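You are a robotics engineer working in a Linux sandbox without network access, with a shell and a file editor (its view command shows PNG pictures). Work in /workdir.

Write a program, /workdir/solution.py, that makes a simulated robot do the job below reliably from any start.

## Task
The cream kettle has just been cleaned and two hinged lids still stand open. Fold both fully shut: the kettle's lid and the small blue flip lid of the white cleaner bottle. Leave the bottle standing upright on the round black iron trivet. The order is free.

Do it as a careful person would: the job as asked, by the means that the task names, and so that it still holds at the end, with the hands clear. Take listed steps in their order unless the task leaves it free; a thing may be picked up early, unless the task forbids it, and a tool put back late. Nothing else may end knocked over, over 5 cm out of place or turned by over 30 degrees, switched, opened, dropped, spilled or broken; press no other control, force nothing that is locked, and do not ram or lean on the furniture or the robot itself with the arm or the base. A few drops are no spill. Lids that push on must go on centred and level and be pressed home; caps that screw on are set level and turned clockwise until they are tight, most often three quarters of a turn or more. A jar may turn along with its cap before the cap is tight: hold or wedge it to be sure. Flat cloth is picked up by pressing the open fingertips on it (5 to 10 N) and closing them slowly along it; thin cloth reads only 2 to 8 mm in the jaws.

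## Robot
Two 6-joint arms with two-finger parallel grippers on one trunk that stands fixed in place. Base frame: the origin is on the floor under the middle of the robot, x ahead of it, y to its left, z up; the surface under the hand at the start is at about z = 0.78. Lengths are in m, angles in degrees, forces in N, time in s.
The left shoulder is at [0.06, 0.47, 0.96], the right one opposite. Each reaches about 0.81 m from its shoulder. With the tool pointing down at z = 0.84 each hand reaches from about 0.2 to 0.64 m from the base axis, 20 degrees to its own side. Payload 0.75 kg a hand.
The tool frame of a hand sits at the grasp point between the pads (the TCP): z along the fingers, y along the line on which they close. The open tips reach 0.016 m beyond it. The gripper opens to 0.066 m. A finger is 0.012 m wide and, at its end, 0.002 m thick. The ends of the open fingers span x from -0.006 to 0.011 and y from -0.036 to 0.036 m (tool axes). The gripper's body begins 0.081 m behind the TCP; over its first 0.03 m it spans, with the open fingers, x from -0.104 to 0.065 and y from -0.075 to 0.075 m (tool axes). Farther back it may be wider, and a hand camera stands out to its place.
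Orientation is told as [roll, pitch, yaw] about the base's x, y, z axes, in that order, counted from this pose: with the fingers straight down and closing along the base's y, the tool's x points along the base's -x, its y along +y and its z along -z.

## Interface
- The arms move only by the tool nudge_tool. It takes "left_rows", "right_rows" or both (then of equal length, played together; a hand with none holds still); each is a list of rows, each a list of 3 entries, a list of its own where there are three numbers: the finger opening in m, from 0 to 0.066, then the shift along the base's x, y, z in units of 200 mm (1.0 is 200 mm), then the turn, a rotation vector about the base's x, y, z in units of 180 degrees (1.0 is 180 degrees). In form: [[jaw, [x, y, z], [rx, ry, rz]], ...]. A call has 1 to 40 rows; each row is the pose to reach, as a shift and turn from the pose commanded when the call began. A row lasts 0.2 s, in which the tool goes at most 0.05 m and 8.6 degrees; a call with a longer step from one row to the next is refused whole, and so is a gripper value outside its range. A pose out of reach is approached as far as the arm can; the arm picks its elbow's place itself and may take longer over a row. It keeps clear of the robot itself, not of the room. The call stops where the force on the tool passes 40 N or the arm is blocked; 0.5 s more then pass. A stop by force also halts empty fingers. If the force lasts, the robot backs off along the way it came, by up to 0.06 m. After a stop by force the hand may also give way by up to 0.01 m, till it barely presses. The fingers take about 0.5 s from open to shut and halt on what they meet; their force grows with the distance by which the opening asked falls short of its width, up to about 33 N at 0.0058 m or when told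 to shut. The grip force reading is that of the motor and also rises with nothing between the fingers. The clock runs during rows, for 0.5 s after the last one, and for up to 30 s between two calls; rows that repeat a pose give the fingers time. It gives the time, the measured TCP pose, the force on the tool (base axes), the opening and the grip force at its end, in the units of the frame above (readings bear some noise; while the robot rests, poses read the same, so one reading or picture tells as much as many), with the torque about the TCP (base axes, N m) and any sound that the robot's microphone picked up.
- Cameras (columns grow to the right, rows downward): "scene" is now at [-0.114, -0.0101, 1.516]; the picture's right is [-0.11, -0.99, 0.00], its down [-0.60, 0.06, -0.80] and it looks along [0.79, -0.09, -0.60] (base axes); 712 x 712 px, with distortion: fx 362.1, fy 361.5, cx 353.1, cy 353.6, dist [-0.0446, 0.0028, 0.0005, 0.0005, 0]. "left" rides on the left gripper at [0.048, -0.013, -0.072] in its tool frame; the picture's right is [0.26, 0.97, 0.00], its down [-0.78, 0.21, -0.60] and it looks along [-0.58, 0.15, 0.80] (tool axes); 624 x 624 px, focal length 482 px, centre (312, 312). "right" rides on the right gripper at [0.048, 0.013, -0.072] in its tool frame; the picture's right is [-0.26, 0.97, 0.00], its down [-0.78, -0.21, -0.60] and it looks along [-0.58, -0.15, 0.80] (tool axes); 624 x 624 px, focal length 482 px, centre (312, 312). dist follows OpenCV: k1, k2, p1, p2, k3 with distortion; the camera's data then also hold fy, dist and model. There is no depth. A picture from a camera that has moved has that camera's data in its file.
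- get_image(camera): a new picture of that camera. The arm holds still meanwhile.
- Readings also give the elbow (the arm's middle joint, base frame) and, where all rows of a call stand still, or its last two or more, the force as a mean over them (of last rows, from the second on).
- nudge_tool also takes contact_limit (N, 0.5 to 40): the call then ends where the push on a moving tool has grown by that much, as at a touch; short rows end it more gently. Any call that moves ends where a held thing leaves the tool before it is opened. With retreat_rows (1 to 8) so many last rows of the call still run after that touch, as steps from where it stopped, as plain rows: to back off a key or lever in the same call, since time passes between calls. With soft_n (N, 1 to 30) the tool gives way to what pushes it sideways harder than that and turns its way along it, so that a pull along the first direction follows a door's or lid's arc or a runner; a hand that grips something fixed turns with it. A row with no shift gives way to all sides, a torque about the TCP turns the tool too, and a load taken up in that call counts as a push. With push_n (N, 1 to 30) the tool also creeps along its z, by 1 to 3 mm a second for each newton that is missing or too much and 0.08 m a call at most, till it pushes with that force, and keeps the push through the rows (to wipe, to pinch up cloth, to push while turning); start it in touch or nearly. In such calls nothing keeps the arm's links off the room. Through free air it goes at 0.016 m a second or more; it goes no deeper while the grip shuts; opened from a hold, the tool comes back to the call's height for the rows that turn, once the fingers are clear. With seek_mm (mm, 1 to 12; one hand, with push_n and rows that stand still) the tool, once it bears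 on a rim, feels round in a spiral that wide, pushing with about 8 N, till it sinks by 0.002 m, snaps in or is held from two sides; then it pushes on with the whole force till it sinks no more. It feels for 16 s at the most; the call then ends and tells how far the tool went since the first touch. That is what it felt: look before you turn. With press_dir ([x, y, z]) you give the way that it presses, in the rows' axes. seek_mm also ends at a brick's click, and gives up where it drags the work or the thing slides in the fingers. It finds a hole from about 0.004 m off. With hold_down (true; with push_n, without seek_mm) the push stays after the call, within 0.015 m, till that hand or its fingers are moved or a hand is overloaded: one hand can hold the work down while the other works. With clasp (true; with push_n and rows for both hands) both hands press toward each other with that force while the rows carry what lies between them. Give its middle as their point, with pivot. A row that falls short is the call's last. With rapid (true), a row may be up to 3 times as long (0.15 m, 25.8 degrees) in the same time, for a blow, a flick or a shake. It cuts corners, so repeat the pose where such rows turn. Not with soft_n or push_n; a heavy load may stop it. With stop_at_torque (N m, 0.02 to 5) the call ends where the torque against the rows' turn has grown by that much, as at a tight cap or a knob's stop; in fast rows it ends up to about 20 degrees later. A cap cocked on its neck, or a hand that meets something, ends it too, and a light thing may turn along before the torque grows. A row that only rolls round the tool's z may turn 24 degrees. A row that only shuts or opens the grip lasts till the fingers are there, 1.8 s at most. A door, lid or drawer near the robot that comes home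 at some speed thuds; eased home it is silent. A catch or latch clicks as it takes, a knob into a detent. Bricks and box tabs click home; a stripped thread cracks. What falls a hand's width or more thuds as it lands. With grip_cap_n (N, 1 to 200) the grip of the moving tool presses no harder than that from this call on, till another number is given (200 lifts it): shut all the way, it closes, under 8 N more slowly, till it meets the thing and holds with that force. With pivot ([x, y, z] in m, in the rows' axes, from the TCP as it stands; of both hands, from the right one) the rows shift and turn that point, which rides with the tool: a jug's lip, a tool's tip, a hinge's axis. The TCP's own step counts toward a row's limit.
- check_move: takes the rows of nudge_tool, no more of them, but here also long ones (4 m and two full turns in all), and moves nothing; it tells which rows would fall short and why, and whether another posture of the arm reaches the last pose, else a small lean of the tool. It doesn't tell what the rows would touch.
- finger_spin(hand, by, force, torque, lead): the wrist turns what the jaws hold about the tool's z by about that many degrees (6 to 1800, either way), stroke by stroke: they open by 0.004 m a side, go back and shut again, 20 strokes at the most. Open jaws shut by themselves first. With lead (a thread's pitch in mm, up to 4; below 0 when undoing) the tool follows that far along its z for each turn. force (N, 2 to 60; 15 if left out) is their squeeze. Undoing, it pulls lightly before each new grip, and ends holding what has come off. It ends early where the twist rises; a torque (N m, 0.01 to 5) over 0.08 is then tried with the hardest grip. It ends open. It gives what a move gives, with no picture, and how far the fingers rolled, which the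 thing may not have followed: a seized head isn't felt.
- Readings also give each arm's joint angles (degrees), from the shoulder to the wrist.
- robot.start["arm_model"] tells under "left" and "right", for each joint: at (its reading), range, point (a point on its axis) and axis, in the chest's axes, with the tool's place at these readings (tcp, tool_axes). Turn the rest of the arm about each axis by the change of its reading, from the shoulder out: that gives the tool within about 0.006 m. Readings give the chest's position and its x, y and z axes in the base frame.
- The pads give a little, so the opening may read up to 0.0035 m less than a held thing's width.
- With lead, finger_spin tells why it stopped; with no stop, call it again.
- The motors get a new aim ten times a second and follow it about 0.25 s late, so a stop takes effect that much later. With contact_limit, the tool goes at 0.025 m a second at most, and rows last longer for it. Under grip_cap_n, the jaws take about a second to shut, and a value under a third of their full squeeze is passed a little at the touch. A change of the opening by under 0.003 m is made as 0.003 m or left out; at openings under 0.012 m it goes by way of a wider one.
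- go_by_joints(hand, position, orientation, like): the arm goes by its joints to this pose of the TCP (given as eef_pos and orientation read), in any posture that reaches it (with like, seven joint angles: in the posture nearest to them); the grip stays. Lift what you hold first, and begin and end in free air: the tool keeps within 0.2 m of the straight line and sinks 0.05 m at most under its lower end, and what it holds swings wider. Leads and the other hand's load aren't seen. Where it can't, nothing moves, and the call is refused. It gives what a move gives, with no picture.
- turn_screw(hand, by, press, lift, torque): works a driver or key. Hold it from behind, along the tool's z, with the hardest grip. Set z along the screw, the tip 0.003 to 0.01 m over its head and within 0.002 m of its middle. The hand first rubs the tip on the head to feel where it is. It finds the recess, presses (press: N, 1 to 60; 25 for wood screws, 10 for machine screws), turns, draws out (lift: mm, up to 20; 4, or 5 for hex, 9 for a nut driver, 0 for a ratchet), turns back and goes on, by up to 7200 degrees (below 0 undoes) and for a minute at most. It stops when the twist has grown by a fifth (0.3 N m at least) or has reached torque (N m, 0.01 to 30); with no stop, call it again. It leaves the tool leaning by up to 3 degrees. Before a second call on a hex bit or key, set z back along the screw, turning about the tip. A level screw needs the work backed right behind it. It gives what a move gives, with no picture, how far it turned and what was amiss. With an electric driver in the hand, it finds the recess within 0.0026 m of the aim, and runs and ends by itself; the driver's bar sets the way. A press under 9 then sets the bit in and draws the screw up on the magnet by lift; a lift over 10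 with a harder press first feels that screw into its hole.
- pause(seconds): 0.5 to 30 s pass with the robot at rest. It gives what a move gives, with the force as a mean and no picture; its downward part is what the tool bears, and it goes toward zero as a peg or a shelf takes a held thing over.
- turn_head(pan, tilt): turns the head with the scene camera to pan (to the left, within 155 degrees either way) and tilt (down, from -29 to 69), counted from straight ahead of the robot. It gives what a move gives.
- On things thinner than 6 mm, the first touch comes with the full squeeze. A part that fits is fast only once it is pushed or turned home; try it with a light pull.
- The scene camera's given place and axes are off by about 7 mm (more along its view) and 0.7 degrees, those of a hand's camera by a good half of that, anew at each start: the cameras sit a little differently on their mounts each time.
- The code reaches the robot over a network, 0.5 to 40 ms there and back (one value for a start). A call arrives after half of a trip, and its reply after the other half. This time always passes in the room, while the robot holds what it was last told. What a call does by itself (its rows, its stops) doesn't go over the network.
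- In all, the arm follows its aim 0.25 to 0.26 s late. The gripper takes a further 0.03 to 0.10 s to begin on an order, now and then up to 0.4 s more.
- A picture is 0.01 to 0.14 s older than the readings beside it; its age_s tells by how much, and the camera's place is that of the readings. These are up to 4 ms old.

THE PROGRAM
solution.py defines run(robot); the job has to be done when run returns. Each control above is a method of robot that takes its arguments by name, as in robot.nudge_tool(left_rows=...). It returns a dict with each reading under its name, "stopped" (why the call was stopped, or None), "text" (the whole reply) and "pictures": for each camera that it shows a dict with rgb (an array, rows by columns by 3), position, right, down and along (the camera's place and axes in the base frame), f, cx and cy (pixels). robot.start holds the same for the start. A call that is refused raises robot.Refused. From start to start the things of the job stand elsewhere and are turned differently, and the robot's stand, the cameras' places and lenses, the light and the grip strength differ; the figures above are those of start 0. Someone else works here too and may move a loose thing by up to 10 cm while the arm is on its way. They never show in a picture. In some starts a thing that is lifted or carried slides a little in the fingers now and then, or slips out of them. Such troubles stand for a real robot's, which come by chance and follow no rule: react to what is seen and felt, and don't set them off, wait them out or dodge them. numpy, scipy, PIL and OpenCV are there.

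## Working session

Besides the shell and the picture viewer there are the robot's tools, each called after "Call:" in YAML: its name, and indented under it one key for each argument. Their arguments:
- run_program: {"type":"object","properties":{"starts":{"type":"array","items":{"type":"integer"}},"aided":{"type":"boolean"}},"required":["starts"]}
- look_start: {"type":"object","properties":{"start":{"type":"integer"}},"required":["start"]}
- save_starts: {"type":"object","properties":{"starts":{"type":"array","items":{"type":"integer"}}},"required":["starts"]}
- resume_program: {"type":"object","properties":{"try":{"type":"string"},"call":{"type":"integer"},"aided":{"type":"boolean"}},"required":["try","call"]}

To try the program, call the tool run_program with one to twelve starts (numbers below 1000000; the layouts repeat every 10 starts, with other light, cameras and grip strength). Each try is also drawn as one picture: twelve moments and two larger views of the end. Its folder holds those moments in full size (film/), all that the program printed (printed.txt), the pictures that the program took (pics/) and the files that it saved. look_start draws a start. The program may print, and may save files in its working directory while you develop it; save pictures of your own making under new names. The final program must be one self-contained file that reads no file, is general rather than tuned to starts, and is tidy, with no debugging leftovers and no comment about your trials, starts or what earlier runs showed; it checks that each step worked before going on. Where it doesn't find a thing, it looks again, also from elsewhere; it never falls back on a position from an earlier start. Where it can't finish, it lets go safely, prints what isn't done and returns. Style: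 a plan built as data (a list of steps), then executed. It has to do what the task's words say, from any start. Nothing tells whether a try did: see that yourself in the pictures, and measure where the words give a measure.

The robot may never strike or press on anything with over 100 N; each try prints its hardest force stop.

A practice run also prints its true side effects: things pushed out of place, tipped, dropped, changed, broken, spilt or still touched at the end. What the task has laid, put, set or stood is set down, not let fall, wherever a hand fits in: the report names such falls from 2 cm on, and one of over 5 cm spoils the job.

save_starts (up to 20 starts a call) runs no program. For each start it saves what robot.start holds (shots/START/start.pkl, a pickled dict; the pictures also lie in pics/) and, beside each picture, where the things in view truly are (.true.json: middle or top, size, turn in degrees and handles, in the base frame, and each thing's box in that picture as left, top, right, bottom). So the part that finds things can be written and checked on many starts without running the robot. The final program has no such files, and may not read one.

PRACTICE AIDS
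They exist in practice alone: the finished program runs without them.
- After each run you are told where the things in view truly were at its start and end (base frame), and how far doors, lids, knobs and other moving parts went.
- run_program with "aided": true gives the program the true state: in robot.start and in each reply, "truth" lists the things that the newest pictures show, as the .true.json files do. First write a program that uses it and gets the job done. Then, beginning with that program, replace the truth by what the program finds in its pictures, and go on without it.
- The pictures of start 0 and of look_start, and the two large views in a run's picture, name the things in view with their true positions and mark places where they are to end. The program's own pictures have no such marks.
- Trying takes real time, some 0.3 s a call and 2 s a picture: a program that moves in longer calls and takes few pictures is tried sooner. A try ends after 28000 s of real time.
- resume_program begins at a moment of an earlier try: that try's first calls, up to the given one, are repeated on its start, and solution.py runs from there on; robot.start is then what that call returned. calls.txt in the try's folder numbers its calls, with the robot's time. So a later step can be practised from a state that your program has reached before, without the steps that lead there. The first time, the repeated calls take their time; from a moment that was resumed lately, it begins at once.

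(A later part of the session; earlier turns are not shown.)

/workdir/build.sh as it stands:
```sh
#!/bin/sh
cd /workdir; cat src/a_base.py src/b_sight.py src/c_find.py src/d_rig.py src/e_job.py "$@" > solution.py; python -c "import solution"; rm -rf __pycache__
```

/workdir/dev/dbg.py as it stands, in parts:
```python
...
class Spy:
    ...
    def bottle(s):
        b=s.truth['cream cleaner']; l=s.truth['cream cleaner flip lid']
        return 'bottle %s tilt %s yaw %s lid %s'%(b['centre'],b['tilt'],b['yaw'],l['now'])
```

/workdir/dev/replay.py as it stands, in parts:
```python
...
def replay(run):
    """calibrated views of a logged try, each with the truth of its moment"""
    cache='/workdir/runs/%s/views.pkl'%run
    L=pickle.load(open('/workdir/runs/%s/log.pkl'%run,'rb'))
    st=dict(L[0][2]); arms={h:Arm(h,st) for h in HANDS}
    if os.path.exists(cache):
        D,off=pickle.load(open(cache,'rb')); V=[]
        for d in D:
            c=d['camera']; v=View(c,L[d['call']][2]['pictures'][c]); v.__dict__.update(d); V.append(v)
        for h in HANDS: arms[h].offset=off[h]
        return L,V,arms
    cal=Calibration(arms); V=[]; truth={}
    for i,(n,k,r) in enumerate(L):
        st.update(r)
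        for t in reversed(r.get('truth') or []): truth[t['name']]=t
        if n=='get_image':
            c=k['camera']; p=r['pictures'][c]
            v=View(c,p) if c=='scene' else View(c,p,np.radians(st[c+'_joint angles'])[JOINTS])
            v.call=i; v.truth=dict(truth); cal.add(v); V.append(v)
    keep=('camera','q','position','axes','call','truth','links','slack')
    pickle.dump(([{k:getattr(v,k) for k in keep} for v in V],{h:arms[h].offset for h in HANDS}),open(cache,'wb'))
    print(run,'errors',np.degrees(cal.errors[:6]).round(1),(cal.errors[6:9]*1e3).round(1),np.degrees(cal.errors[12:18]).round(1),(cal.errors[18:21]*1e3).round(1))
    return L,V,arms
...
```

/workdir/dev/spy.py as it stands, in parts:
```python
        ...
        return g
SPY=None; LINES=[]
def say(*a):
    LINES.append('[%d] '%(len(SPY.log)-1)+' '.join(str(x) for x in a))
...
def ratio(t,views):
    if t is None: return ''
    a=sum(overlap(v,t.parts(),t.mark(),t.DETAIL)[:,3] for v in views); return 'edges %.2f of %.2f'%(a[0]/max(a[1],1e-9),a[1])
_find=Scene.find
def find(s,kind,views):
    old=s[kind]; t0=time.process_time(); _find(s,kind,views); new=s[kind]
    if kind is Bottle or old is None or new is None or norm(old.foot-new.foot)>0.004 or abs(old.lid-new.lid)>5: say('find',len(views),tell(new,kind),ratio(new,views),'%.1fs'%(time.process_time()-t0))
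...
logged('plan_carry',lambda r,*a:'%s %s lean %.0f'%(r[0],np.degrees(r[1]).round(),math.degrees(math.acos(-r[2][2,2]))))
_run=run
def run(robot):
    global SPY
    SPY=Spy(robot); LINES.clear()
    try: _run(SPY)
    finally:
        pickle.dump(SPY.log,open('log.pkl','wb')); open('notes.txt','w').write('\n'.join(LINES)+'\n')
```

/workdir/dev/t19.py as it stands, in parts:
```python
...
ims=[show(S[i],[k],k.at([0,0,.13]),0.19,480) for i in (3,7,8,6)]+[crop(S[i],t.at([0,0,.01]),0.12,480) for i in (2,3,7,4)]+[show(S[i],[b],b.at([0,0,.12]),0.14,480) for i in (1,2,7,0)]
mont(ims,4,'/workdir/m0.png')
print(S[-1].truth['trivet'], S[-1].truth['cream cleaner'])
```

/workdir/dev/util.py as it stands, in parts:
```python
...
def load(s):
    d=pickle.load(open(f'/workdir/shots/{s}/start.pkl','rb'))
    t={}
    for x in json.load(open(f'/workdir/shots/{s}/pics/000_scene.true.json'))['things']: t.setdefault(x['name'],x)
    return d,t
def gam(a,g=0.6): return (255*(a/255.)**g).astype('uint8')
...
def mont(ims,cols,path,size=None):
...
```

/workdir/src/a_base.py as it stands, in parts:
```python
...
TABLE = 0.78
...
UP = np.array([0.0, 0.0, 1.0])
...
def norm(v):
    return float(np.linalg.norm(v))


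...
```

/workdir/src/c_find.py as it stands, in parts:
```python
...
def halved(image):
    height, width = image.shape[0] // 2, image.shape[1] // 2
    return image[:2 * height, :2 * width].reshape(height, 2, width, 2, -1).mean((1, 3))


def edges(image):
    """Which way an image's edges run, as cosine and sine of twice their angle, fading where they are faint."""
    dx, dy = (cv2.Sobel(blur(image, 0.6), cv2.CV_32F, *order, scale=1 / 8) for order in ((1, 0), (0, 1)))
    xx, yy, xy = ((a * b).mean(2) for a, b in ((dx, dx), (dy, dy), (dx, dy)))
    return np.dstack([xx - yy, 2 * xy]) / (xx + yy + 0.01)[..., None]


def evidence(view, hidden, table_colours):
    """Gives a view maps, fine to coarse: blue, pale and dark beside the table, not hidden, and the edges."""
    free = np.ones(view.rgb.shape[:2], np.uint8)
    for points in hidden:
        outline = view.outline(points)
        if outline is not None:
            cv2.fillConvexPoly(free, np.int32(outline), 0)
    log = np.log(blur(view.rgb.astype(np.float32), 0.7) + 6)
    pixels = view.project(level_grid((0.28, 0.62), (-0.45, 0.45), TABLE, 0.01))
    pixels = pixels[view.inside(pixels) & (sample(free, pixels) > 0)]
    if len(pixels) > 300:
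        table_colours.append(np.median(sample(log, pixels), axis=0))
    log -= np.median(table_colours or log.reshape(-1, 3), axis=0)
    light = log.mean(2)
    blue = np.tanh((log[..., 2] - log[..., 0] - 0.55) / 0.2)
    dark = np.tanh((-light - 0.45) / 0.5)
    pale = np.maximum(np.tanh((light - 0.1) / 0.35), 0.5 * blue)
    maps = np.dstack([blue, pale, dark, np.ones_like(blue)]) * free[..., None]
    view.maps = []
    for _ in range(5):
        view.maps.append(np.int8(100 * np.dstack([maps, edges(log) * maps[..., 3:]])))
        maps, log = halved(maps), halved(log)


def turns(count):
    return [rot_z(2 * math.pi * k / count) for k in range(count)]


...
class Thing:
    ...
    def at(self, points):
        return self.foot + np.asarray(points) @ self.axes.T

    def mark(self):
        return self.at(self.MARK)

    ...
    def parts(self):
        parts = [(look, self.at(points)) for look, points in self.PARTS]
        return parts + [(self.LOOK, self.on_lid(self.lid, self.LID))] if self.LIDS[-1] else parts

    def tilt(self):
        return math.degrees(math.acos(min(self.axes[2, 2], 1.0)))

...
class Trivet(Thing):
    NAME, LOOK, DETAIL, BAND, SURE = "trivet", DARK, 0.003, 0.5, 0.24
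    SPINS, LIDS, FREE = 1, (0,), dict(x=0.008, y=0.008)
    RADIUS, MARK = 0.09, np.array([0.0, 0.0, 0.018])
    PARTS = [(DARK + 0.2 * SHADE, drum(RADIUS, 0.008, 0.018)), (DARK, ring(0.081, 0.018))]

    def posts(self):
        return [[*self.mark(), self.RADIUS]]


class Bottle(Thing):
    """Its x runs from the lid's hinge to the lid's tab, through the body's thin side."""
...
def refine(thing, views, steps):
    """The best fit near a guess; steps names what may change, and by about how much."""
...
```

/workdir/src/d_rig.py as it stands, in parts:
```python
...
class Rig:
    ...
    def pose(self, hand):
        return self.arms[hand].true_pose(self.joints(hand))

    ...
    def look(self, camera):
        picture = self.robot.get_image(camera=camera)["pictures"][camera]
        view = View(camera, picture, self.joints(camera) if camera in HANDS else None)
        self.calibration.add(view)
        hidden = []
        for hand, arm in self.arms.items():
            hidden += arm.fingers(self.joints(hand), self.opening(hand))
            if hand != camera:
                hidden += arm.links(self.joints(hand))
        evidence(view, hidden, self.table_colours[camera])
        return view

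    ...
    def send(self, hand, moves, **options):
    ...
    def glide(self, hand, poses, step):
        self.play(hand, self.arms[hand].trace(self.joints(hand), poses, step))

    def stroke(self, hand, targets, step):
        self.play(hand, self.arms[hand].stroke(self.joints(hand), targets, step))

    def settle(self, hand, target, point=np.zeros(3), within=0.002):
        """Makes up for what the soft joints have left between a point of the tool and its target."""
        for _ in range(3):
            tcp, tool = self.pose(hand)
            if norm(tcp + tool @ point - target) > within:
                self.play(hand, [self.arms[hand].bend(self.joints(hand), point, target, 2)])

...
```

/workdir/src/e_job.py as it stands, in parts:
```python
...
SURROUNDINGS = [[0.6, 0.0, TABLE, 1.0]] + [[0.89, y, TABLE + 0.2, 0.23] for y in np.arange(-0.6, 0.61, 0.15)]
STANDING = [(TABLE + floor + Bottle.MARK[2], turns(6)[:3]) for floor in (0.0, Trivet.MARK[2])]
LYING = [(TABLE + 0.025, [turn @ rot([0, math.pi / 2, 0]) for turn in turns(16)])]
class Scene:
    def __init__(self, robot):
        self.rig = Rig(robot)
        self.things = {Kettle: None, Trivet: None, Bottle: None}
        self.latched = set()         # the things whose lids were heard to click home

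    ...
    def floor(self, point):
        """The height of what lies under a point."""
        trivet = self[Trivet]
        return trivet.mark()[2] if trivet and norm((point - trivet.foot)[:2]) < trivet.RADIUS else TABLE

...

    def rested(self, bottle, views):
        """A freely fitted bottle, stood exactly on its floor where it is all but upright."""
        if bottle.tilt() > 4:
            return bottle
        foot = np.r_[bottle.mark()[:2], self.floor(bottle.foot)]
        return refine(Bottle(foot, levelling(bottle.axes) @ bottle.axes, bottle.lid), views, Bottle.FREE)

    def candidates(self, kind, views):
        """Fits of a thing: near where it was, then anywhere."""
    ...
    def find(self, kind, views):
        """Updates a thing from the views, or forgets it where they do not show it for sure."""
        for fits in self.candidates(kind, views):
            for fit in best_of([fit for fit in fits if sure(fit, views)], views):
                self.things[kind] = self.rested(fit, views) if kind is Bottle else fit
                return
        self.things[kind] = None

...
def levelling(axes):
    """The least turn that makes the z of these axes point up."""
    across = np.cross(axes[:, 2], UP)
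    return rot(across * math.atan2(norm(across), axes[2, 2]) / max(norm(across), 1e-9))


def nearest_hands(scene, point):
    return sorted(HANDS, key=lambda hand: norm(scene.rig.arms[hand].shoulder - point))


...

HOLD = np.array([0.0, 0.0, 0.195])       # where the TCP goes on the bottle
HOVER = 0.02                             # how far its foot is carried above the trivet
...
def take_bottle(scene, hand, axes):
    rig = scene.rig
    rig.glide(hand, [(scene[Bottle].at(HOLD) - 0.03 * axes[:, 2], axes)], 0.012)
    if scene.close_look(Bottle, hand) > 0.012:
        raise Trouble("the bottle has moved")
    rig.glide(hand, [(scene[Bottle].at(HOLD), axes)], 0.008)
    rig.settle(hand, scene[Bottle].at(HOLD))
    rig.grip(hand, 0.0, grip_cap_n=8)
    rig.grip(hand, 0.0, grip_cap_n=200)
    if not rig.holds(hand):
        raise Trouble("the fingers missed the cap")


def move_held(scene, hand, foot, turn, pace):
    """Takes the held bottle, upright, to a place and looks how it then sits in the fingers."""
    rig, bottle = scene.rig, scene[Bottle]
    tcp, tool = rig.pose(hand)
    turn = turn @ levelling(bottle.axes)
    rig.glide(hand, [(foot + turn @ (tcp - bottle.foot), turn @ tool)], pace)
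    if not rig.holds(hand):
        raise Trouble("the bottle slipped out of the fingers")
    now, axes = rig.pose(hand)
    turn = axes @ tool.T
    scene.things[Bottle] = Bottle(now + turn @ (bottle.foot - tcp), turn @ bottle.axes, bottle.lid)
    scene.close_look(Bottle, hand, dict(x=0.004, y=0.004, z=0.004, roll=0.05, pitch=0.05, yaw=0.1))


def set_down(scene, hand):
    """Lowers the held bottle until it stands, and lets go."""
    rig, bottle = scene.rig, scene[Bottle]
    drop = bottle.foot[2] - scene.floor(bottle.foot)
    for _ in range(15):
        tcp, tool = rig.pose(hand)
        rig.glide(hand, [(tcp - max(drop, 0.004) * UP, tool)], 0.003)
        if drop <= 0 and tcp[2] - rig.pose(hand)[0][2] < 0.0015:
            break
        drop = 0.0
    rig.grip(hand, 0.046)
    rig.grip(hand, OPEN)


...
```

Call:
run_program:
  starts: [0]
  aided: true

```text
start 0: the program ran to its end; ended at 199 s after 92 calls; force stops 0; side effects: none; picture: runs/010_start0/film.png
truly, at the start (base frame, m): kettle lid middle [0.471, 0.177, 1.036], turned to 82.0 degrees (shut 0.0, open 82.0); cream cleaner flip lid middle [0.5, -0.196, 1.002], turned to 120.0 degrees (shut 0.0, open 150.0); cream cleaner middle [0.482, -0.224, 0.883], turned -33.0 degrees; trivet top [0.47, 0.02, 0.798], turned -90.0 degrees; wooden spatula middle [0.33, 0.65, 0.786], turned -90.0 degrees; turner middle [0.33, -0.4, 0.79], turned -90.0 degrees
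truly, at the end (base frame, m): kettle lid middle [0.471, 0.227, 0.979], turned to -0.0 degrees (shut 0.0, open 82.0); cream cleaner flip lid middle [0.464, 0.004, 1.008], turned to -0.0 degrees (shut 0.0, open 150.0); cream cleaner middle [0.464, 0.005, 0.901], turned -15.0 degrees; trivet top [0.47, 0.02, 0.798], turned -90.0 degrees
truly, parts that move: kettle lid turns from 0 (shut) to 82 (open) degrees: 82 at the start, -0 to 82 on the way, -0 at the end; cream cleaner flip lid turns from 0 (shut) to 150 (open) degrees: 120 at the start, -0 to 120 on the way, -0 at the end; kettle switch turns from 0 (shut) to 14 (open) degrees: 0 at the start, 0 to 0 on the way, 0 at the end; hob minus key slides from 0 (shut) to 2 (open) mm: -0 at the start, -0 to -0 on the way, -0 at the end; hob plus key slides from 0 (shut) to 2 (open) mm: -0 at the start, -0 to -0 on the way, -0 at the end; hob power key slides from 0 (shut) to 2 (open) mm: -0 at the start, -0 to -0 on the way, -0 at the end
Done: the kettle's lid is shut.
Done: the bottle's flip lid is shut.
Done: the bottle stands on the trivet.
```

```bash
cd /workdir; cat runs/010_start0/notes.txt; cat runs/010_start0/calls.txt | cut -c1-70 | awk 'NR%1==0' | head -100 | paste - - | cut -c1-160
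```

```text
[20] find 9 kettle [0.4721 0.2278 0.78  ] yaw 89 tilt 0.0 lid 86 | true lid 82.0 edges 0.50 of 5.65 4.5s
[20] find 9 trivet [0.4701 0.0238 0.78  ] yaw 0 tilt 0.0 lid 0 edges 0.34 of 2.24 1.2s
[20] find 9 bottle [ 0.4832 -0.2225  0.78  ] yaw -122 tilt 0.0 lid 121 | centre err [1. 2. 0.] true yaw -123.0 tilt 0 lid 120.0 edges 0.51 of 1.45 2.9s
[20] plan_sweep left [ 43.  30.  36.  -7.  96. 130.] slope 23
[23] close 0.9mm kettle [0.4726 0.2285 0.78  ] yaw 89 tilt 0.0 lid 84 | true lid 82.0 edges 0.46 of 1.31 jaw 0.0661
[27] heard: click
[32] find 3 bottle [ 0.4839 -0.2239  0.78  ] yaw -121 tilt 0.0 lid 121 | centre err [2. 0. 0.] true yaw -123.0 tilt 0 lid 120.0 edges 0.53 of 0.67 0.4s
[32] plan_sweep right [ 43.  42.  26. -24. 105. 141.] slope 14
[35] close 1.8mm bottle [ 0.4853 -0.2227  0.78  ] yaw -121 tilt 0.0 lid 121 | centre err [3. 1. 0.] true yaw -123.0 tilt 0 lid 120.0 edges 0.52 of 0.37 jaw 0.0661
[40] heard: click
[45] find 3 bottle [ 0.4866 -0.2232  0.78  ] yaw -126 tilt 0.0 lid 0 | centre err [5. 1. 0.] true yaw -123.0 tilt 0 lid -0.0 edges 0.53 of 0.55 0.4s
[45] plan_carry right [ 32.  -7. 112.  -4.  37.  -1.] lean 40
[48] close 2.6mm bottle [ 0.4892 -0.2237  0.78  ] yaw -115 tilt 0.0 lid 0 | centre err [7. 0. 0.] true yaw -123.0 tilt 0 lid -0.0 edges 0.52 of 0.28 jaw 0.0661
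[51] close 0.5mm bottle [ 0.4897 -0.2237  0.78  ] yaw -113 tilt 0.0 lid 0 | centre err [8. 0. 0.] true yaw -123.0 tilt 0 lid -0.0 edges 0.56 of 0.19 jaw 0.0661
[59] close 7.0mm bottle [ 0.4751 -0.2246  0.7987] yaw -110 tilt 4.9 lid 0 | centre err [ 9.  2. -3.] true yaw -123.0 tilt 3 lid -0.0 edges 0.71 of 0.15 jaw 0.0358
[62] close 0.3mm bottle [ 0.4752 -0.2243  0.8199] yaw -111 tilt 0.3 lid 0 | centre err [10.  3. -2.] true yaw -123.0 tilt 2 lid -0.0 edges 0.70 of 0.14 jaw 0.0358
[65] close 0.5mm bottle [0.4698 0.0058 0.816 ] yaw -97 tilt 0.9 lid 0 | centre err [ 9.  3. -1.] true yaw -104.0 tilt 2 lid -0.0 edges 0.72 of 0.13 jaw 0.0358
[74] find 3 trivet NONE  0.5s
[74] find 3 bottle [0.4725 0.0026 0.78  ] yaw 67 tilt 0.0 lid 26 | centre err [  9.  -2. -18.] true yaw -105.0 tilt 0 lid -0.0 edges 0.26 of 0.58 1.9s
[92] find 9 trivet [0.4704 0.0138 0.78  ] yaw 0 tilt 0.0 lid 0 edges 0.24 of 2.23 1.1s
[92] find 9 bottle [0.4662 0.0051 0.798 ] yaw 74 tilt 0.0 lid 0 | centre err [2. 0. 0.] true yaw -105.0 tilt 0 lid -0.0 edges 0.54 of 1.36 1.7s
1 3.6 s nudge_tool	2 6.5 s nudge_tool
3 7.7 s turn_head	4 7.7 s get_image
5 8.1 s get_image	6 8.5 s get_image
7 15.0 s nudge_tool	8 15.0 s get_image
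9 17.5 s nudge_tool	10 17.5 s get_image
11 23.0 s nudge_tool	12 23.0 s get_image
13 25.8 s nudge_tool	14 31.9 s nudge_tool
15 31.9 s get_image	16 34.4 s nudge_tool
17 34.4 s get_image	18 39.9 s nudge_tool
19 39.9 s get_image	20 42.8 s nudge_tool
21 56.8 s nudge_tool	22 56.8 s get_image
23 57.5 s get_image	24 60.0 s nudge_tool
25 61.7 s nudge_tool	26 62.6 s nudge_tool
27 68.0 s nudge_tool	28 70.1 s nudge_tool
29 75.6 s nudge_tool	30 75.6 s get_image
31 76.3 s get_image	32 76.9 s get_image
33 85.2 s nudge_tool	34 85.2 s get_image
35 85.8 s get_image	36 88.3 s nudge_tool
37 90.4 s nudge_tool	38 91.3 s nudge_tool
39 99.9 s nudge_tool	40 101.6 s nudge_tool
41 103.7 s nudge_tool	42 109.7 s nudge_tool
43 109.7 s get_image	44 110.4 s get_image
45 111.2 s get_image	46 116.3 s nudge_tool
47 116.3 s get_image	48 117.0 s get_image
49 119.6 s nudge_tool	50 119.6 s get_image
51 120.3 s get_image	52 122.7 s nudge_tool
53 125.8 s nudge_tool	54 127.1 s nudge_tool
55 128.4 s nudge_tool	56 129.7 s nudge_tool
57 132.1 s nudge_tool	58 132.1 s get_image
59 132.7 s get_image	60 135.6 s nudge_tool
61 135.6 s get_image	62 136.3 s get_image
63 141.8 s nudge_tool	64 141.9 s get_image
65 142.3 s get_image	66 145.3 s nudge_tool
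67 146.4 s nudge_tool	68 147.9 s nudge_tool
69 149.5 s nudge_tool	70 151.8 s nudge_tool
71 155.7 s nudge_tool	72 155.7 s get_image
73 156.5 s get_image	74 157.2 s get_image
75 161.6 s turn_head	76 161.6 s get_image
77 162.4 s get_image	78 163.2 s get_image
79 170.0 s nudge_tool	80 170.0 s get_image
81 172.6 s nudge_tool	82 172.6 s get_image
83 178.2 s nudge_tool	84 178.3 s get_image
85 181.3 s nudge_tool	86 187.5 s nudge_tool
87 187.5 s get_image	88 190.1 s nudge_tool
89 190.1 s get_image	90 195.8 s nudge_tool
91 195.8 s get_image	92 198.8 s nudge_tool
```

View /workdir/runs/010_start0/film.png

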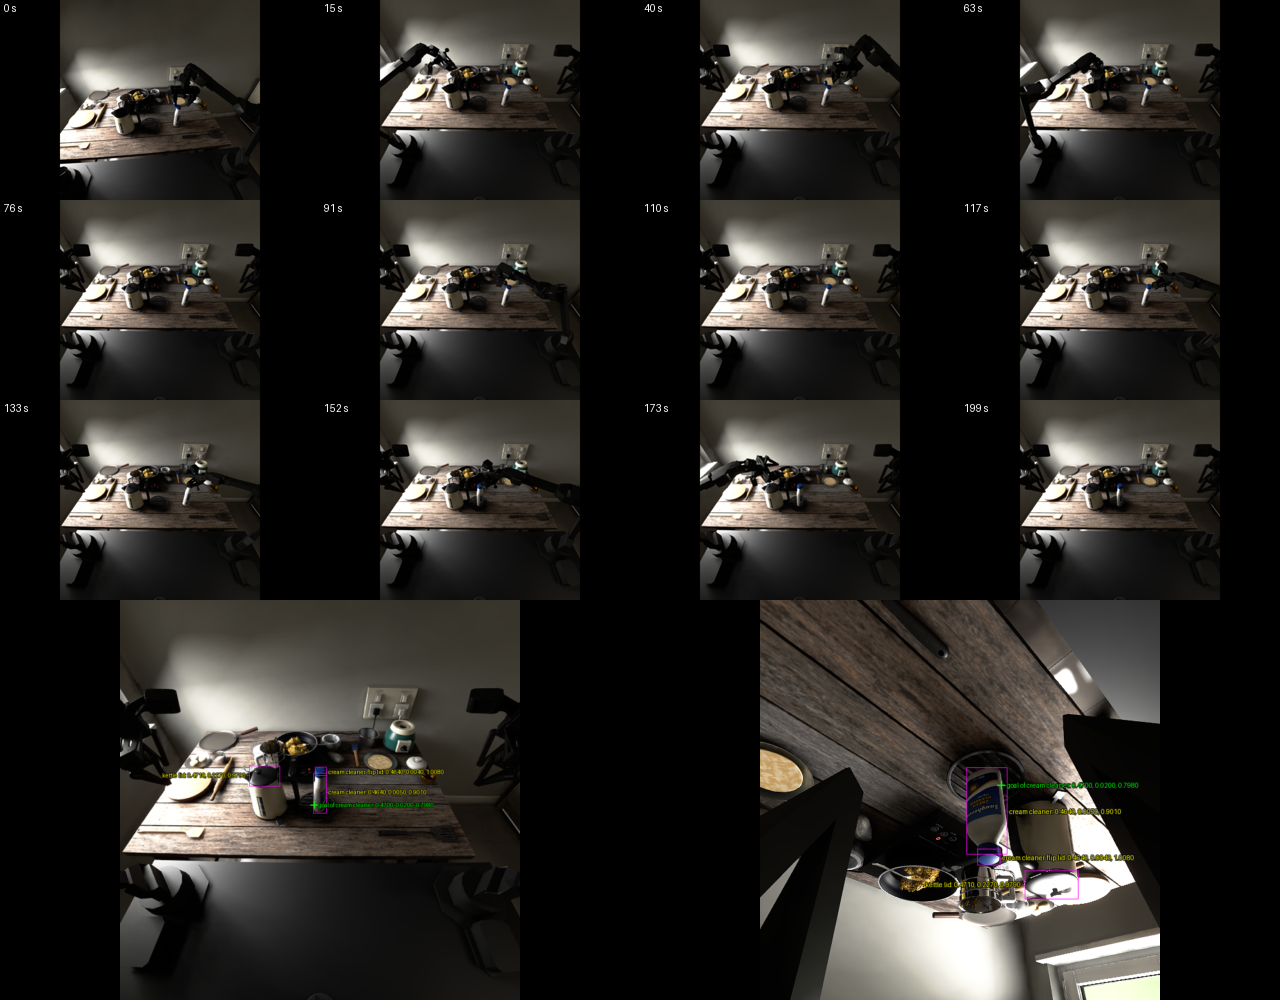

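```bash
cd /workdir/dev; cat > sheet.py <<'E'
import sys,pickle
from util import *
run=sys.argv[1]; L=pickle.load(open('/workdir/runs/%s/log.pkl'%run,'rb')); ims=[]
for c in sys.argv[2:]:
    n,k,r=L[int(c)]; p=list(r['pictures'].values())[0]; im=gam(np.array(p['rgb']),0.6)
    if k.get('camera')=='scene': im=cv2.resize(im[220:460,230:470],(624,624),interpolation=cv2.INTER_CUBIC)
    im=cv2.resize(im,(480,480),interpolation=cv2.INTER_AREA); cv2.putText(im,c,(5,20),0,0.7,(255,255,0),2); ims.append(im)
mont(ims,4,'/workdir/m0.png')
E
python sheet.py 010_start0 34 35 47 50 58 59 64 74; python - <<'E'
import pickle
L=pickle.load(open('/workdir/runs/010_start0/log.pkl','rb'))
for i in range(46,72):
    n,k,r=L[i]
    if n=='nudge_tool': print(i,len(k['right_rows']),[round(x*200,1) for x in k['right_rows'][-1][1]],r['right_eef_pos'],r['right_orientation'],r['right_force'],r['right_opening'],r['right_finger_force'])
E
```

```text
46 15 [236.6, 91.1, -205.0] [0.4369, -0.248, 1.0369] [-6.7, -39.2, 37.8] [-0.2, 0.9, 6.8] 0.0661 0.0
49 6 [34.8, 21.3, -36.2] [0.4682, -0.2285, 0.9943] [-6.1, -38.8, 37.7] [-11.1, -6.2, -0.9] 0.0661 0.0
52 5 [17.4, 10.2, -23.1] [0.4859, -0.2182, 0.9715] [-5.8, -38.9, 37.6] [-11.9, -6.5, -1.1] 0.0661 0.1
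53 4 [0.0, 0.0, 0.0] [0.4871, -0.2176, 0.9725] [-5.8, -39.0, 37.7] [-7.8, -3.3, 1.6] 0.0383 6.6
54 4 [0.0, 0.0, 0.0] [0.4873, -0.2174, 0.9728] [-5.8, -39.1, 37.7] [-7.3, -2.8, 0.5] 0.038 5.3
55 4 [0.0, 0.0, 0.0] [0.4887, -0.2183, 0.9735] [-6.7, -39.2, 39.0] [-2.4, -0.1, 3.6] 0.036 32.5
56 4 [0.0, 0.0, 0.0] [0.4889, -0.2182, 0.9735] [-6.6, -39.2, 39.0] [-1.5, -0.8, 4.0] 0.0358 32.0
57 9 [-3.0, -2.7, 53.0] [0.4854, -0.2212, 0.993] [-5.8, -36.4, 37.5] [2.3, 1.8, -17.7] 0.0358 32.7
60 7 [-18.4, 4.6, 15.7] [0.4707, -0.2164, 1.0161] [-10.5, -39.9, 40.7] [16.2, 9.8, -5.9] 0.0358 32.1
63 21 [-6.7, 233.7, -11.6] [0.4619, 0.0147, 1.011] [-10.8, -40.6, 59.3] [-14.0, -20.4, -11.8] 0.0358 32.1
66 8 [0.5, -1.4, -22.3] [0.4619, 0.0147, 0.9952] [-10.7, -40.8, 59.1] [1.4, 1.9, -0.2] 0.0358 31.9
67 3 [-0.8, -0.4, 8.3] [0.4615, 0.0152, 0.9942] [-10.6, -40.9, 59.2] [4.1, 6.5, -1.6] 0.0356 32.2
68 4 [0.0, 0.0, 0.0] [0.4623, 0.0156, 0.9952] [-10.8, -41.2, 59.3] [4.0, 5.1, -1.5] 0.0457 0.2
69 4 [0.0, 0.0, 0.0] [0.4627, 0.0167, 0.9964] [-10.8, -41.6, 59.5] [9.2, 12.6, 1.2] 0.0659 0.0
70 9 [-41.9, -46.2, 68.4] [0.4248, -0.027, 1.0654] [-11.3, -42.1, 59.5] [12.2, 14.6, 1.7] 0.0659 0.0
71 17 [-218.6, -309.5, 155.1] [0.2055, -0.3355, 1.2409] [-6.6, -10.0, 60.8] [4.7, 6.6, 8.0] 0.0659 0.0
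```

View /workdir/m0.png

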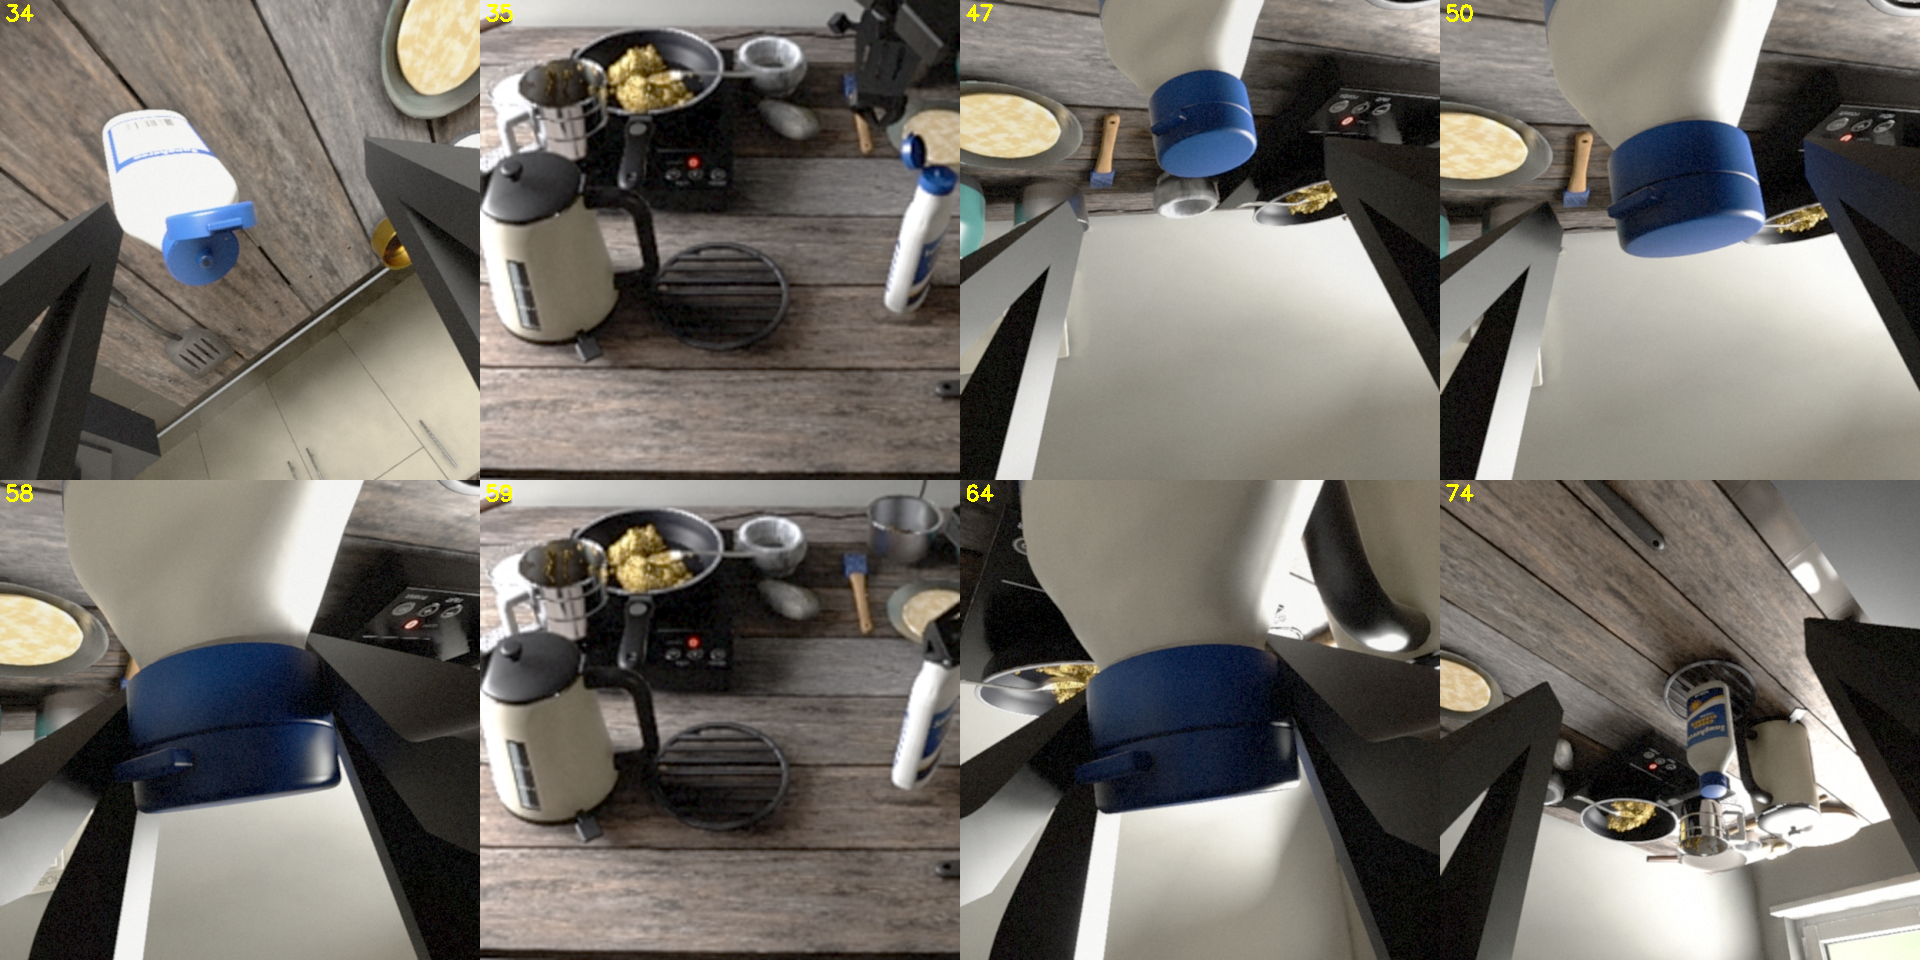

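```bash
cd /workdir; python - <<'E'
def sub(path,*pairs):
    s=open(path).read()
    for a,b in pairs:
        assert s.count(a)==1,(path,a,s.count(a)); s=s.replace(a,b)
    open(path,'w').write(s)
sub('src/c_find.py',
('''def evidence(view, hidden, table_colours):
    """Gives a view maps, fine to coarse: blue, pale and dark beside the table, not hidden, and the edges."""
    free = np.ones(view.rgb.shape[:2], np.uint8)
    for points in hidden:
        outline = view.outline(points)
        if outline is not None:
            cv2.fillConvexPoly(free, np.int32(outline), 0)
''','''def uncovered(view, bodies):
    """Mask of the pixels that none of some convex bodies covers."""
    free = np.ones(view.rgb.shape[:2], np.uint8)
    for points in bodies:
        outline = view.outline(points)
        if outline is not None:
            cv2.fillConvexPoly(free, np.int32(outline), 0)
    return free


def strike_out(view, thing):
    """Takes a thing that was found out of a view's maps, so that it does not count against what it hides."""
    free = cv2.erode(uncovered(view, [points for _, points in thing.parts()]), np.ones((7, 7), np.uint8))[..., None]
    for maps in view.maps:
        maps[:] = maps * free
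        free = halved(free)


def evidence(view, hidden, table_colours):
    """Gives a view maps, fine to coarse: blue, pale and dark beside the table, not hidden, and the edges."""
    free = uncovered(view, hidden)
'''),
('0.003, 0.5, 0.24','0.003, 0.5, 0.2'))
sub('src/d_rig.py',
('''    def stroke(self, hand, targets, step):
        self.play''','''    def reach(self, hand, position, axes, step):
        """Glides to a pose, and on while a load keeps the hand short of it."""
        for _ in range(3):
            self.glide(hand, [(position, axes)], step)
            if norm(self.pose(hand)[0] - position) < 0.006:
                return

    def press(self, hand, depth):
        """Lowers the command by a little; returns how far the hand followed."""
        before = self.pose(hand)[0][2]
        self.send(hand, [(-depth * UP, np.zeros(3))] * 2)
        return before - self.pose(hand)[0][2]

    def stroke(self, hand, targets, step):
        self.play'''))
sub('src/e_job.py',
('{Kettle: None, Trivet: None, Bottle: None}','{Kettle: None, Bottle: None, Trivet: None}'),
('''    def rested(self, bottle, views):
        """A freely fitted bottle, stood exactly on its floor where it is all but upright."""
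        if bottle.tilt() > 4:
            return bottle
        foot = np.r_[bottle.mark()[:2], self.floor(bottle.foot)]
        return refine(Bottle(foot, levelling(bottle.axes) @ bottle.axes, bottle.lid), views, Bottle.FREE)

''',''),
('''                self.things[kind] = self.rested(fit, views) if kind is Bottle else fit
                return
''','''                self.things[kind] = rested(fit, views) if kind is Bottle else fit
                for view in views:
                    strike_out(view, self[kind])
                return
'''),
('''def nearest_hands(''','''def rested(bottle, views):
    """A freely fitted bottle, stood exactly on the table or the trivet where it is all but upright."""
    if bottle.tilt() > 4:
        return bottle
    foot = np.r_[bottle.mark()[:2], min(FLOORS, key=lambda floor: abs(floor - bottle.foot[2]))]
    return refine(Bottle(foot, levelling(bottle.axes) @ bottle.axes, bottle.lid), views, Bottle.FREE)


def nearest_hands('''),
('STANDING = [(TABLE + floor + Bottle.MARK[2], turns(6)[:3]) for floor in (0.0, Trivet.MARK[2])]','FLOORS = TABLE, TABLE + Trivet.MARK[2]\nSTANDING = [(floor + Bottle.MARK[2], turns(6)[:3]) for floor in FLOORS]'),
('''    rig.glide(hand, [(foot + turn @ (tcp - bottle.foot), turn @ tool)], pace)''','''    rig.reach(hand, foot + turn @ (tcp - bottle.foot), turn @ tool, pace)'''),
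('''    drop = bottle.foot[2] - scene.floor(bottle.foot)
    for _ in range(15):
        tcp, tool = rig.pose(hand)
        rig.glide(hand, [(tcp - max(drop, 0.004) * UP, tool)], 0.003)
        if drop <= 0 and tcp[2] - rig.pose(hand)[0][2] < 0.0015:
            break
        drop = 0.0
''','''    tcp, tool = rig.pose(hand)
    rig.glide(hand, [(tcp - max(bottle.foot[2] - scene.floor(bottle.foot), 0.005) * UP, tool)], 0.003)
    stalls = 0
    for _ in range(12):
        stalls = stalls + 1 if rig.press(hand, 0.005) < 0.002 else 0
        if stalls == 2:
            break
'''),
('HOLD = np.array([0.0, 0.0, 0.195]) ','HOLD = np.array([0.0, 0.0, 0.197]) '),
('''    rig.glide(hand, [(scene[Bottle].at(HOLD), axes)], 0.008)
    rig.settle(hand, scene[Bottle].at(HOLD))
''','''    target = scene[Bottle].at(HOLD) + 0.003 * axes[:, 2]
    rig.glide(hand, [(target, axes)], 0.008)
    rig.settle(hand, target)
'''))
s=open('dev/spy.py').read()
s=s.replace("old=s[kind]; t0=time.process_time(); _find(s,kind,views); new=s[kind]","import copy; old=s[kind]; keep=[copy.copy(v) for v in views]\n    for v in keep: v.maps=[m.copy() for m in v.maps]\n    t0=time.process_time(); _find(s,kind,views); new=s[kind]; views=keep; MINS.setdefault(kind.NAME,[]).append(ratio(new,views)[6:10])")
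s=s.replace("SPY=None; LINES=[]","SPY=None; LINES=[]; MINS={}").replace("LINES.clear()","LINES.clear(); MINS.clear()").replace("pickle.dump(SPY.log","say(MINS); pickle.dump(SPY.log")
s=s.replace("_run=run\n","_press=Rig.press\ndef press(s,h,d):\n    r=_press(s,h,d); say('press %.1f'%(r*1e3),s.state[h+'_force']); return r\nRig.press=press\n_run=run\n")
open('dev/spy.py','w').write(s)
E
./build.sh dev/spy.py
```

```text
(no output)
```

Call:
run_program:
  starts: [21,22,23,24,25,26]
  aided: true

```text
start 21: the program ran to its end; ended at 152 s after 78 calls; force stops 0; side effects: none; picture: runs/011_start21/film.png
truly, at the start (base frame, m): kettle lid middle [0.471, 0.127, 1.036], turned to 82.0 degrees (shut 0.0, open 82.0); cream cleaner flip lid middle [0.286, -0.23, 1.002], turned to 120.0 degrees (shut 0.0, open 150.0); cream cleaner middle [0.319, -0.227, 0.883], turned 94.0 degrees; trivet top [0.47, -0.03, 0.798], turned -90.0 degrees; wooden spatula middle [0.33, 0.6, 0.786], turned -90.0 degrees; turner middle [0.33, -0.45, 0.79], turned -90.0 degrees
truly, at the end (base frame, m): kettle lid middle [0.471, 0.176, 0.979], turned to -0.0 degrees (shut 0.0, open 82.0); cream cleaner flip lid middle [0.47, -0.032, 1.008], turned to -0.0 degrees (shut 0.0, open 150.0); cream cleaner middle [0.47, -0.032, 0.901], turned 96.0 degrees; trivet top [0.47, -0.03, 0.798], turned -90.0 degrees
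truly, parts that move: kettle lid turns from 0 (shut) to 82 (open) degrees: 82 at the start, -0 to 82 on the way, -0 at the end; cream cleaner flip lid turns from 0 (shut) to 150 (open) degrees: 120 at the start, -0 to 120 on the way, -0 at the end; kettle switch turns from 0 (shut) to 14 (open) degrees: 0 at the start, 0 to 0 on the way, 0 at the end; hob minus key slides from 0 (shut) to 2 (open) mm: -0 at the start, -0 to -0 on the way, -0 at the end; hob plus key slides from 0 (shut) to 2 (open) mm: -0 at the start, -0 to -0 on the way, -0 at the end; hob power key slides from 0 (shut) to 2 (open) mm: -0 at the start, -0 to -0 on the way, -0 at the end
Done: the kettle's lid is shut.
Done: the bottle's flip lid is shut.
Done: the bottle stands on the trivet.

start 22: the program ran to its end; ended at 229 s after 111 calls; force stops 0; side effects: none; picture: runs/011_start22/film.png
truly, at the start (base frame, m): kettle lid middle [0.471, 0.077, 1.036], turned to 82.0 degrees (shut 0.0, open 82.0); cream cleaner flip lid middle [0.466, -0.327, 1.002], turned to 120.0 degrees (shut 0.0, open 150.0); cream cleaner middle [0.482, -0.297, 0.883], turned 152.0 degrees; trivet top [0.456, -0.131, 0.798], turned 6.0 degrees; wooden spatula middle [0.33, 0.55, 0.786], turned -90.0 degrees; trivet middle [0.456, -0.131, 0.789], turned 6.0 degrees
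truly, at the end (base frame, m): kettle lid middle [0.471, 0.126, 0.979], turned to -0.0 degrees (shut 0.0, open 82.0); cream cleaner flip lid middle [0.447, -0.132, 1.008], turned to -0.0 degrees (shut 0.0, open 150.0); cream cleaner middle [0.447, -0.132, 0.901], turned 173.0 degrees; trivet top [0.456, -0.131, 0.798], turned 6.0 degrees
truly, parts that move: kettle lid turns from 0 (shut) to 82 (open) degrees: 82 at the start, -0 to 82 on the way, -0 at the end; cream cleaner flip lid turns from 0 (shut) to 150 (open) degrees: 120 at the start, -0 to 120 on the way, -0 at the end; kettle switch turns from 0 (shut) to 14 (open) degrees: 0 at the start, 0 to 0 on the way, 0 at the end; hob power key slides from 0 (shut) to 2 (open) mm: -0 at the start, -0 to -0 on the way, -0 at the end; hob plus key slides from 0 (shut) to 2 (open) mm: -0 at the start, -0 to -0 on the way, -0 at the end; hob minus key slides from 0 (shut) to 2 (open) mm: -0 at the start, -0 to -0 on the way, -0 at the end
NOT done: the kettle's lid is shut.
Done: the bottle's flip lid is shut.
Done: the bottle stands on the trivet.

start 23: the program ran to its end; ended at 212 s after 102 calls; force stops 0; side effects: none; picture: runs/011_start23/film.png
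truly, at the start (base frame, m): kettle lid middle [0.471, 0.177, 1.036], turned to 82.0 degrees (shut 0.0, open 82.0); cream cleaner flip lid middle [0.427, -0.172, 1.002], turned to 120.0 degrees (shut 0.0, open 150.0); cream cleaner middle [0.455, -0.191, 0.883], turned 55.0 degrees; trivet top [0.47, 0.02, 0.798], turned -90.0 degrees; wooden spatula middle [0.33, 0.65, 0.786], turned -90.0 degrees; trivet middle [0.47, 0.02, 0.789], turned -90.0 degrees
truly, at the end (base frame, m): kettle lid middle [0.471, 0.226, 0.979], turned to -0.0 degrees (shut 0.0, open 82.0); cream cleaner flip lid middle [0.468, 0.009, 1.008], turned to -0.0 degrees (shut 0.0, open 150.0); cream cleaner middle [0.468, 0.009, 0.901], turned 69.0 degrees; trivet top [0.47, 0.02, 0.798], turned -90.0 degrees
truly, parts that move: kettle lid turns from 0 (shut) to 82 (open) degrees: 82 at the start, -0 to 82 on the way, -0 at the end; cream cleaner flip lid turns from 0 (shut) to 150 (open) degrees: 120 at the start, -0 to 120 on the way, -0 at the end; kettle switch turns from 0 (shut) to 14 (open) degrees: 0 at the start, 0 to 0 on the way, 0 at the end; hob minus key slides from 0 (shut) to 2 (open) mm: -0 at the start, -0 to -0 on the way, -0 at the end; hob plus key slides from 0 (shut) to 2 (open) mm: -0 at the start, -0 to -0 on the way, -0 at the end; hob power key slides from 0 (shut) to 2 (open) mm: -0 at the start, -0 to -0 on the way, -0 at the end
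Done: the kettle's lid is shut.
Done: the bottle's flip lid is shut.
Done: the bottle stands on the trivet.

start 24: the program ran to its end; ended at 161 s after 76 calls; force stops 0; side effects: none; picture: runs/011_start24/film.png
truly, at the start (base frame, m): kettle lid middle [0.521, 0.127, 1.036], turned to 82.0 degrees (shut 0.0, open 82.0); cream cleaner flip lid middle [0.394, -0.186, 1.002], turned to 120.0 degrees (shut 0.0, open 150.0); cream cleaner middle [0.366, -0.204, 0.883], turned -57.0 degrees; trivet top [0.52, -0.03, 0.798], turned -90.0 degrees; wooden spatula middle [0.38, 0.6, 0.786], turned -90.0 degrees
truly, at the end (base frame, m): kettle lid middle [0.521, 0.176, 0.979], turned to -0.0 degrees (shut 0.0, open 82.0); cream cleaner flip lid middle [0.515, -0.041, 1.008], turned to -0.0 degrees (shut 0.0, open 150.0); cream cleaner middle [0.515, -0.041, 0.901], turned -55.0 degrees; trivet top [0.52, -0.03, 0.798], turned -90.0 degrees
truly, parts that move: kettle lid turns from 0 (shut) to 82 (open) degrees: 82 at the start, -0 to 82 on the way, -0 at the end; cream cleaner flip lid turns from 0 (shut) to 150 (open) degrees: 120 at the start, -0 to 120 on the way, -0 at the end; kettle switch turns from 0 (shut) to 14 (open) degrees: 0 at the start, 0 to 0 on the way, 0 at the end; hob minus key slides from 0 (shut) to 2 (open) mm: -0 at the start, -0 to -0 on the way, -0 at the end; hob plus key slides from 0 (shut) to 2 (open) mm: -0 at the start, -0 to -0 on the way, -0 at the end; hob power key slides from 0 (shut) to 2 (open) mm: -0 at the start, -0 to -0 on the way, -0 at the end
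Working so that the bottle's flip lid is shut: the right hand cannot reach along its path.
Done: the kettle's lid is shut.
Done: the bottle's flip lid is shut.
Done: the bottle stands on the trivet.

start 25: the program ran to its end; ended at 153 s after 75 calls; force stops 0; side effects: none; picture: runs/011_start25/film.png
truly, at the start (base frame, m): kettle lid middle [0.471, 0.177, 1.036], turned to 82.0 degrees (shut 0.0, open 82.0); cream cleaner flip lid middle [0.488, -0.167, 1.002], turned to 120.0 degrees (shut 0.0, open 150.0); cream cleaner middle [0.475, -0.137, 0.883], turned -157.0 degrees; trivet top [0.47, 0.02, 0.798], turned -90.0 degrees; wooden spatula middle [0.33, 0.65, 0.786], turned -90.0 degrees; trivet middle [0.47, 0.02, 0.789], turned -90.0 degrees
truly, at the end (base frame, m): kettle lid middle [0.471, 0.227, 0.979], turned to -0.0 degrees (shut 0.0, open 82.0); cream cleaner flip lid middle [0.464, 0.01, 1.008], turned to -0.0 degrees (shut 0.0, open 150.0); cream cleaner middle [0.464, 0.009, 0.901], turned -147.0 degrees; trivet top [0.47, 0.02, 0.798], turned -90.0 degrees
truly, parts that move: kettle lid turns from 0 (shut) to 82 (open) degrees: 82 at the start, -0 to 82 on the way, -0 at the end; cream cleaner flip lid turns from 0 (shut) to 150 (open) degrees: 120 at the start, -0 to 120 on the way, -0 at the end; kettle switch turns from 0 (shut) to 14 (open) degrees: 0 at the start, 0 to 0 on the way, 0 at the end; hob minus key slides from 0 (shut) to 2 (open) mm: -0 at the start, -0 to -0 on the way, -0 at the end; hob plus key slides from 0 (shut) to 2 (open) mm: -0 at the start, -0 to -0 on the way, -0 at the end; hob power key slides from 0 (shut) to 2 (open) mm: -0 at the start, -0 to -0 on the way,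 -0 at the end
Done: the kettle's lid is shut.
Done: the bottle's flip lid is shut.
Done: the bottle stands on the trivet.

start 26: the program ran to its end; ended at 223 s after 107 calls; force stops 0; side effects: none; picture: runs/011_start26/film.png
truly, at the start (base frame, m): kettle lid middle [0.471, 0.077, 1.036], turned to 82.0 degrees (shut 0.0, open 82.0); cream cleaner flip lid middle [0.321, -0.259, 1.002], turned to 120.0 degrees (shut 0.0, open 150.0); cream cleaner middle [0.354, -0.26, 0.883], turned 89.0 degrees; trivet top [0.47, -0.08, 0.798], turned -90.0 degrees; wooden spatula middle [0.33, 0.55, 0.786], turned -90.0 degrees; trivet middle [0.47, -0.08, 0.789], turned -90.0 degrees
truly, at the end (base frame, m): kettle lid middle [0.471, 0.126, 0.979], turned to -0.0 degrees (shut 0.0, open 82.0); cream cleaner flip lid middle [0.469, -0.092, 1.008], turned to -0.0 degrees (shut 0.0, open 150.0); cream cleaner middle [0.469, -0.092, 0.901], turned 97.0 degrees; trivet top [0.47, -0.08, 0.798], turned -90.0 degrees
truly, parts that move: kettle lid turns from 0 (shut) to 82 (open) degrees: 82 at the start, -0 to 82 on the way, -0 at the end; cream cleaner flip lid turns from 0 (shut) to 150 (open) degrees: 120 at the start, -0 to 120 on the way, -0 at the end; kettle switch turns from 0 (shut) to 14 (open) degrees: 0 at the start, 0 to 0 on the way, 0 at the end; hob power key slides from 0 (shut) to 2 (open) mm: -0 at the start, -0 to -0 on the way, -0 at the end; hob plus key slides from 0 (shut) to 2 (open) mm: -0 at the start, -0 to -0 on the way, -0 at the end; hob minus key slides from 0 (shut) to 2 (open) mm: -0 at the start, -0 to -0 on the way, -0 at the end
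NOT done: the kettle's lid is shut.
Done: the bottle's flip lid is shut.
Done: the bottle stands on the trivet.
```

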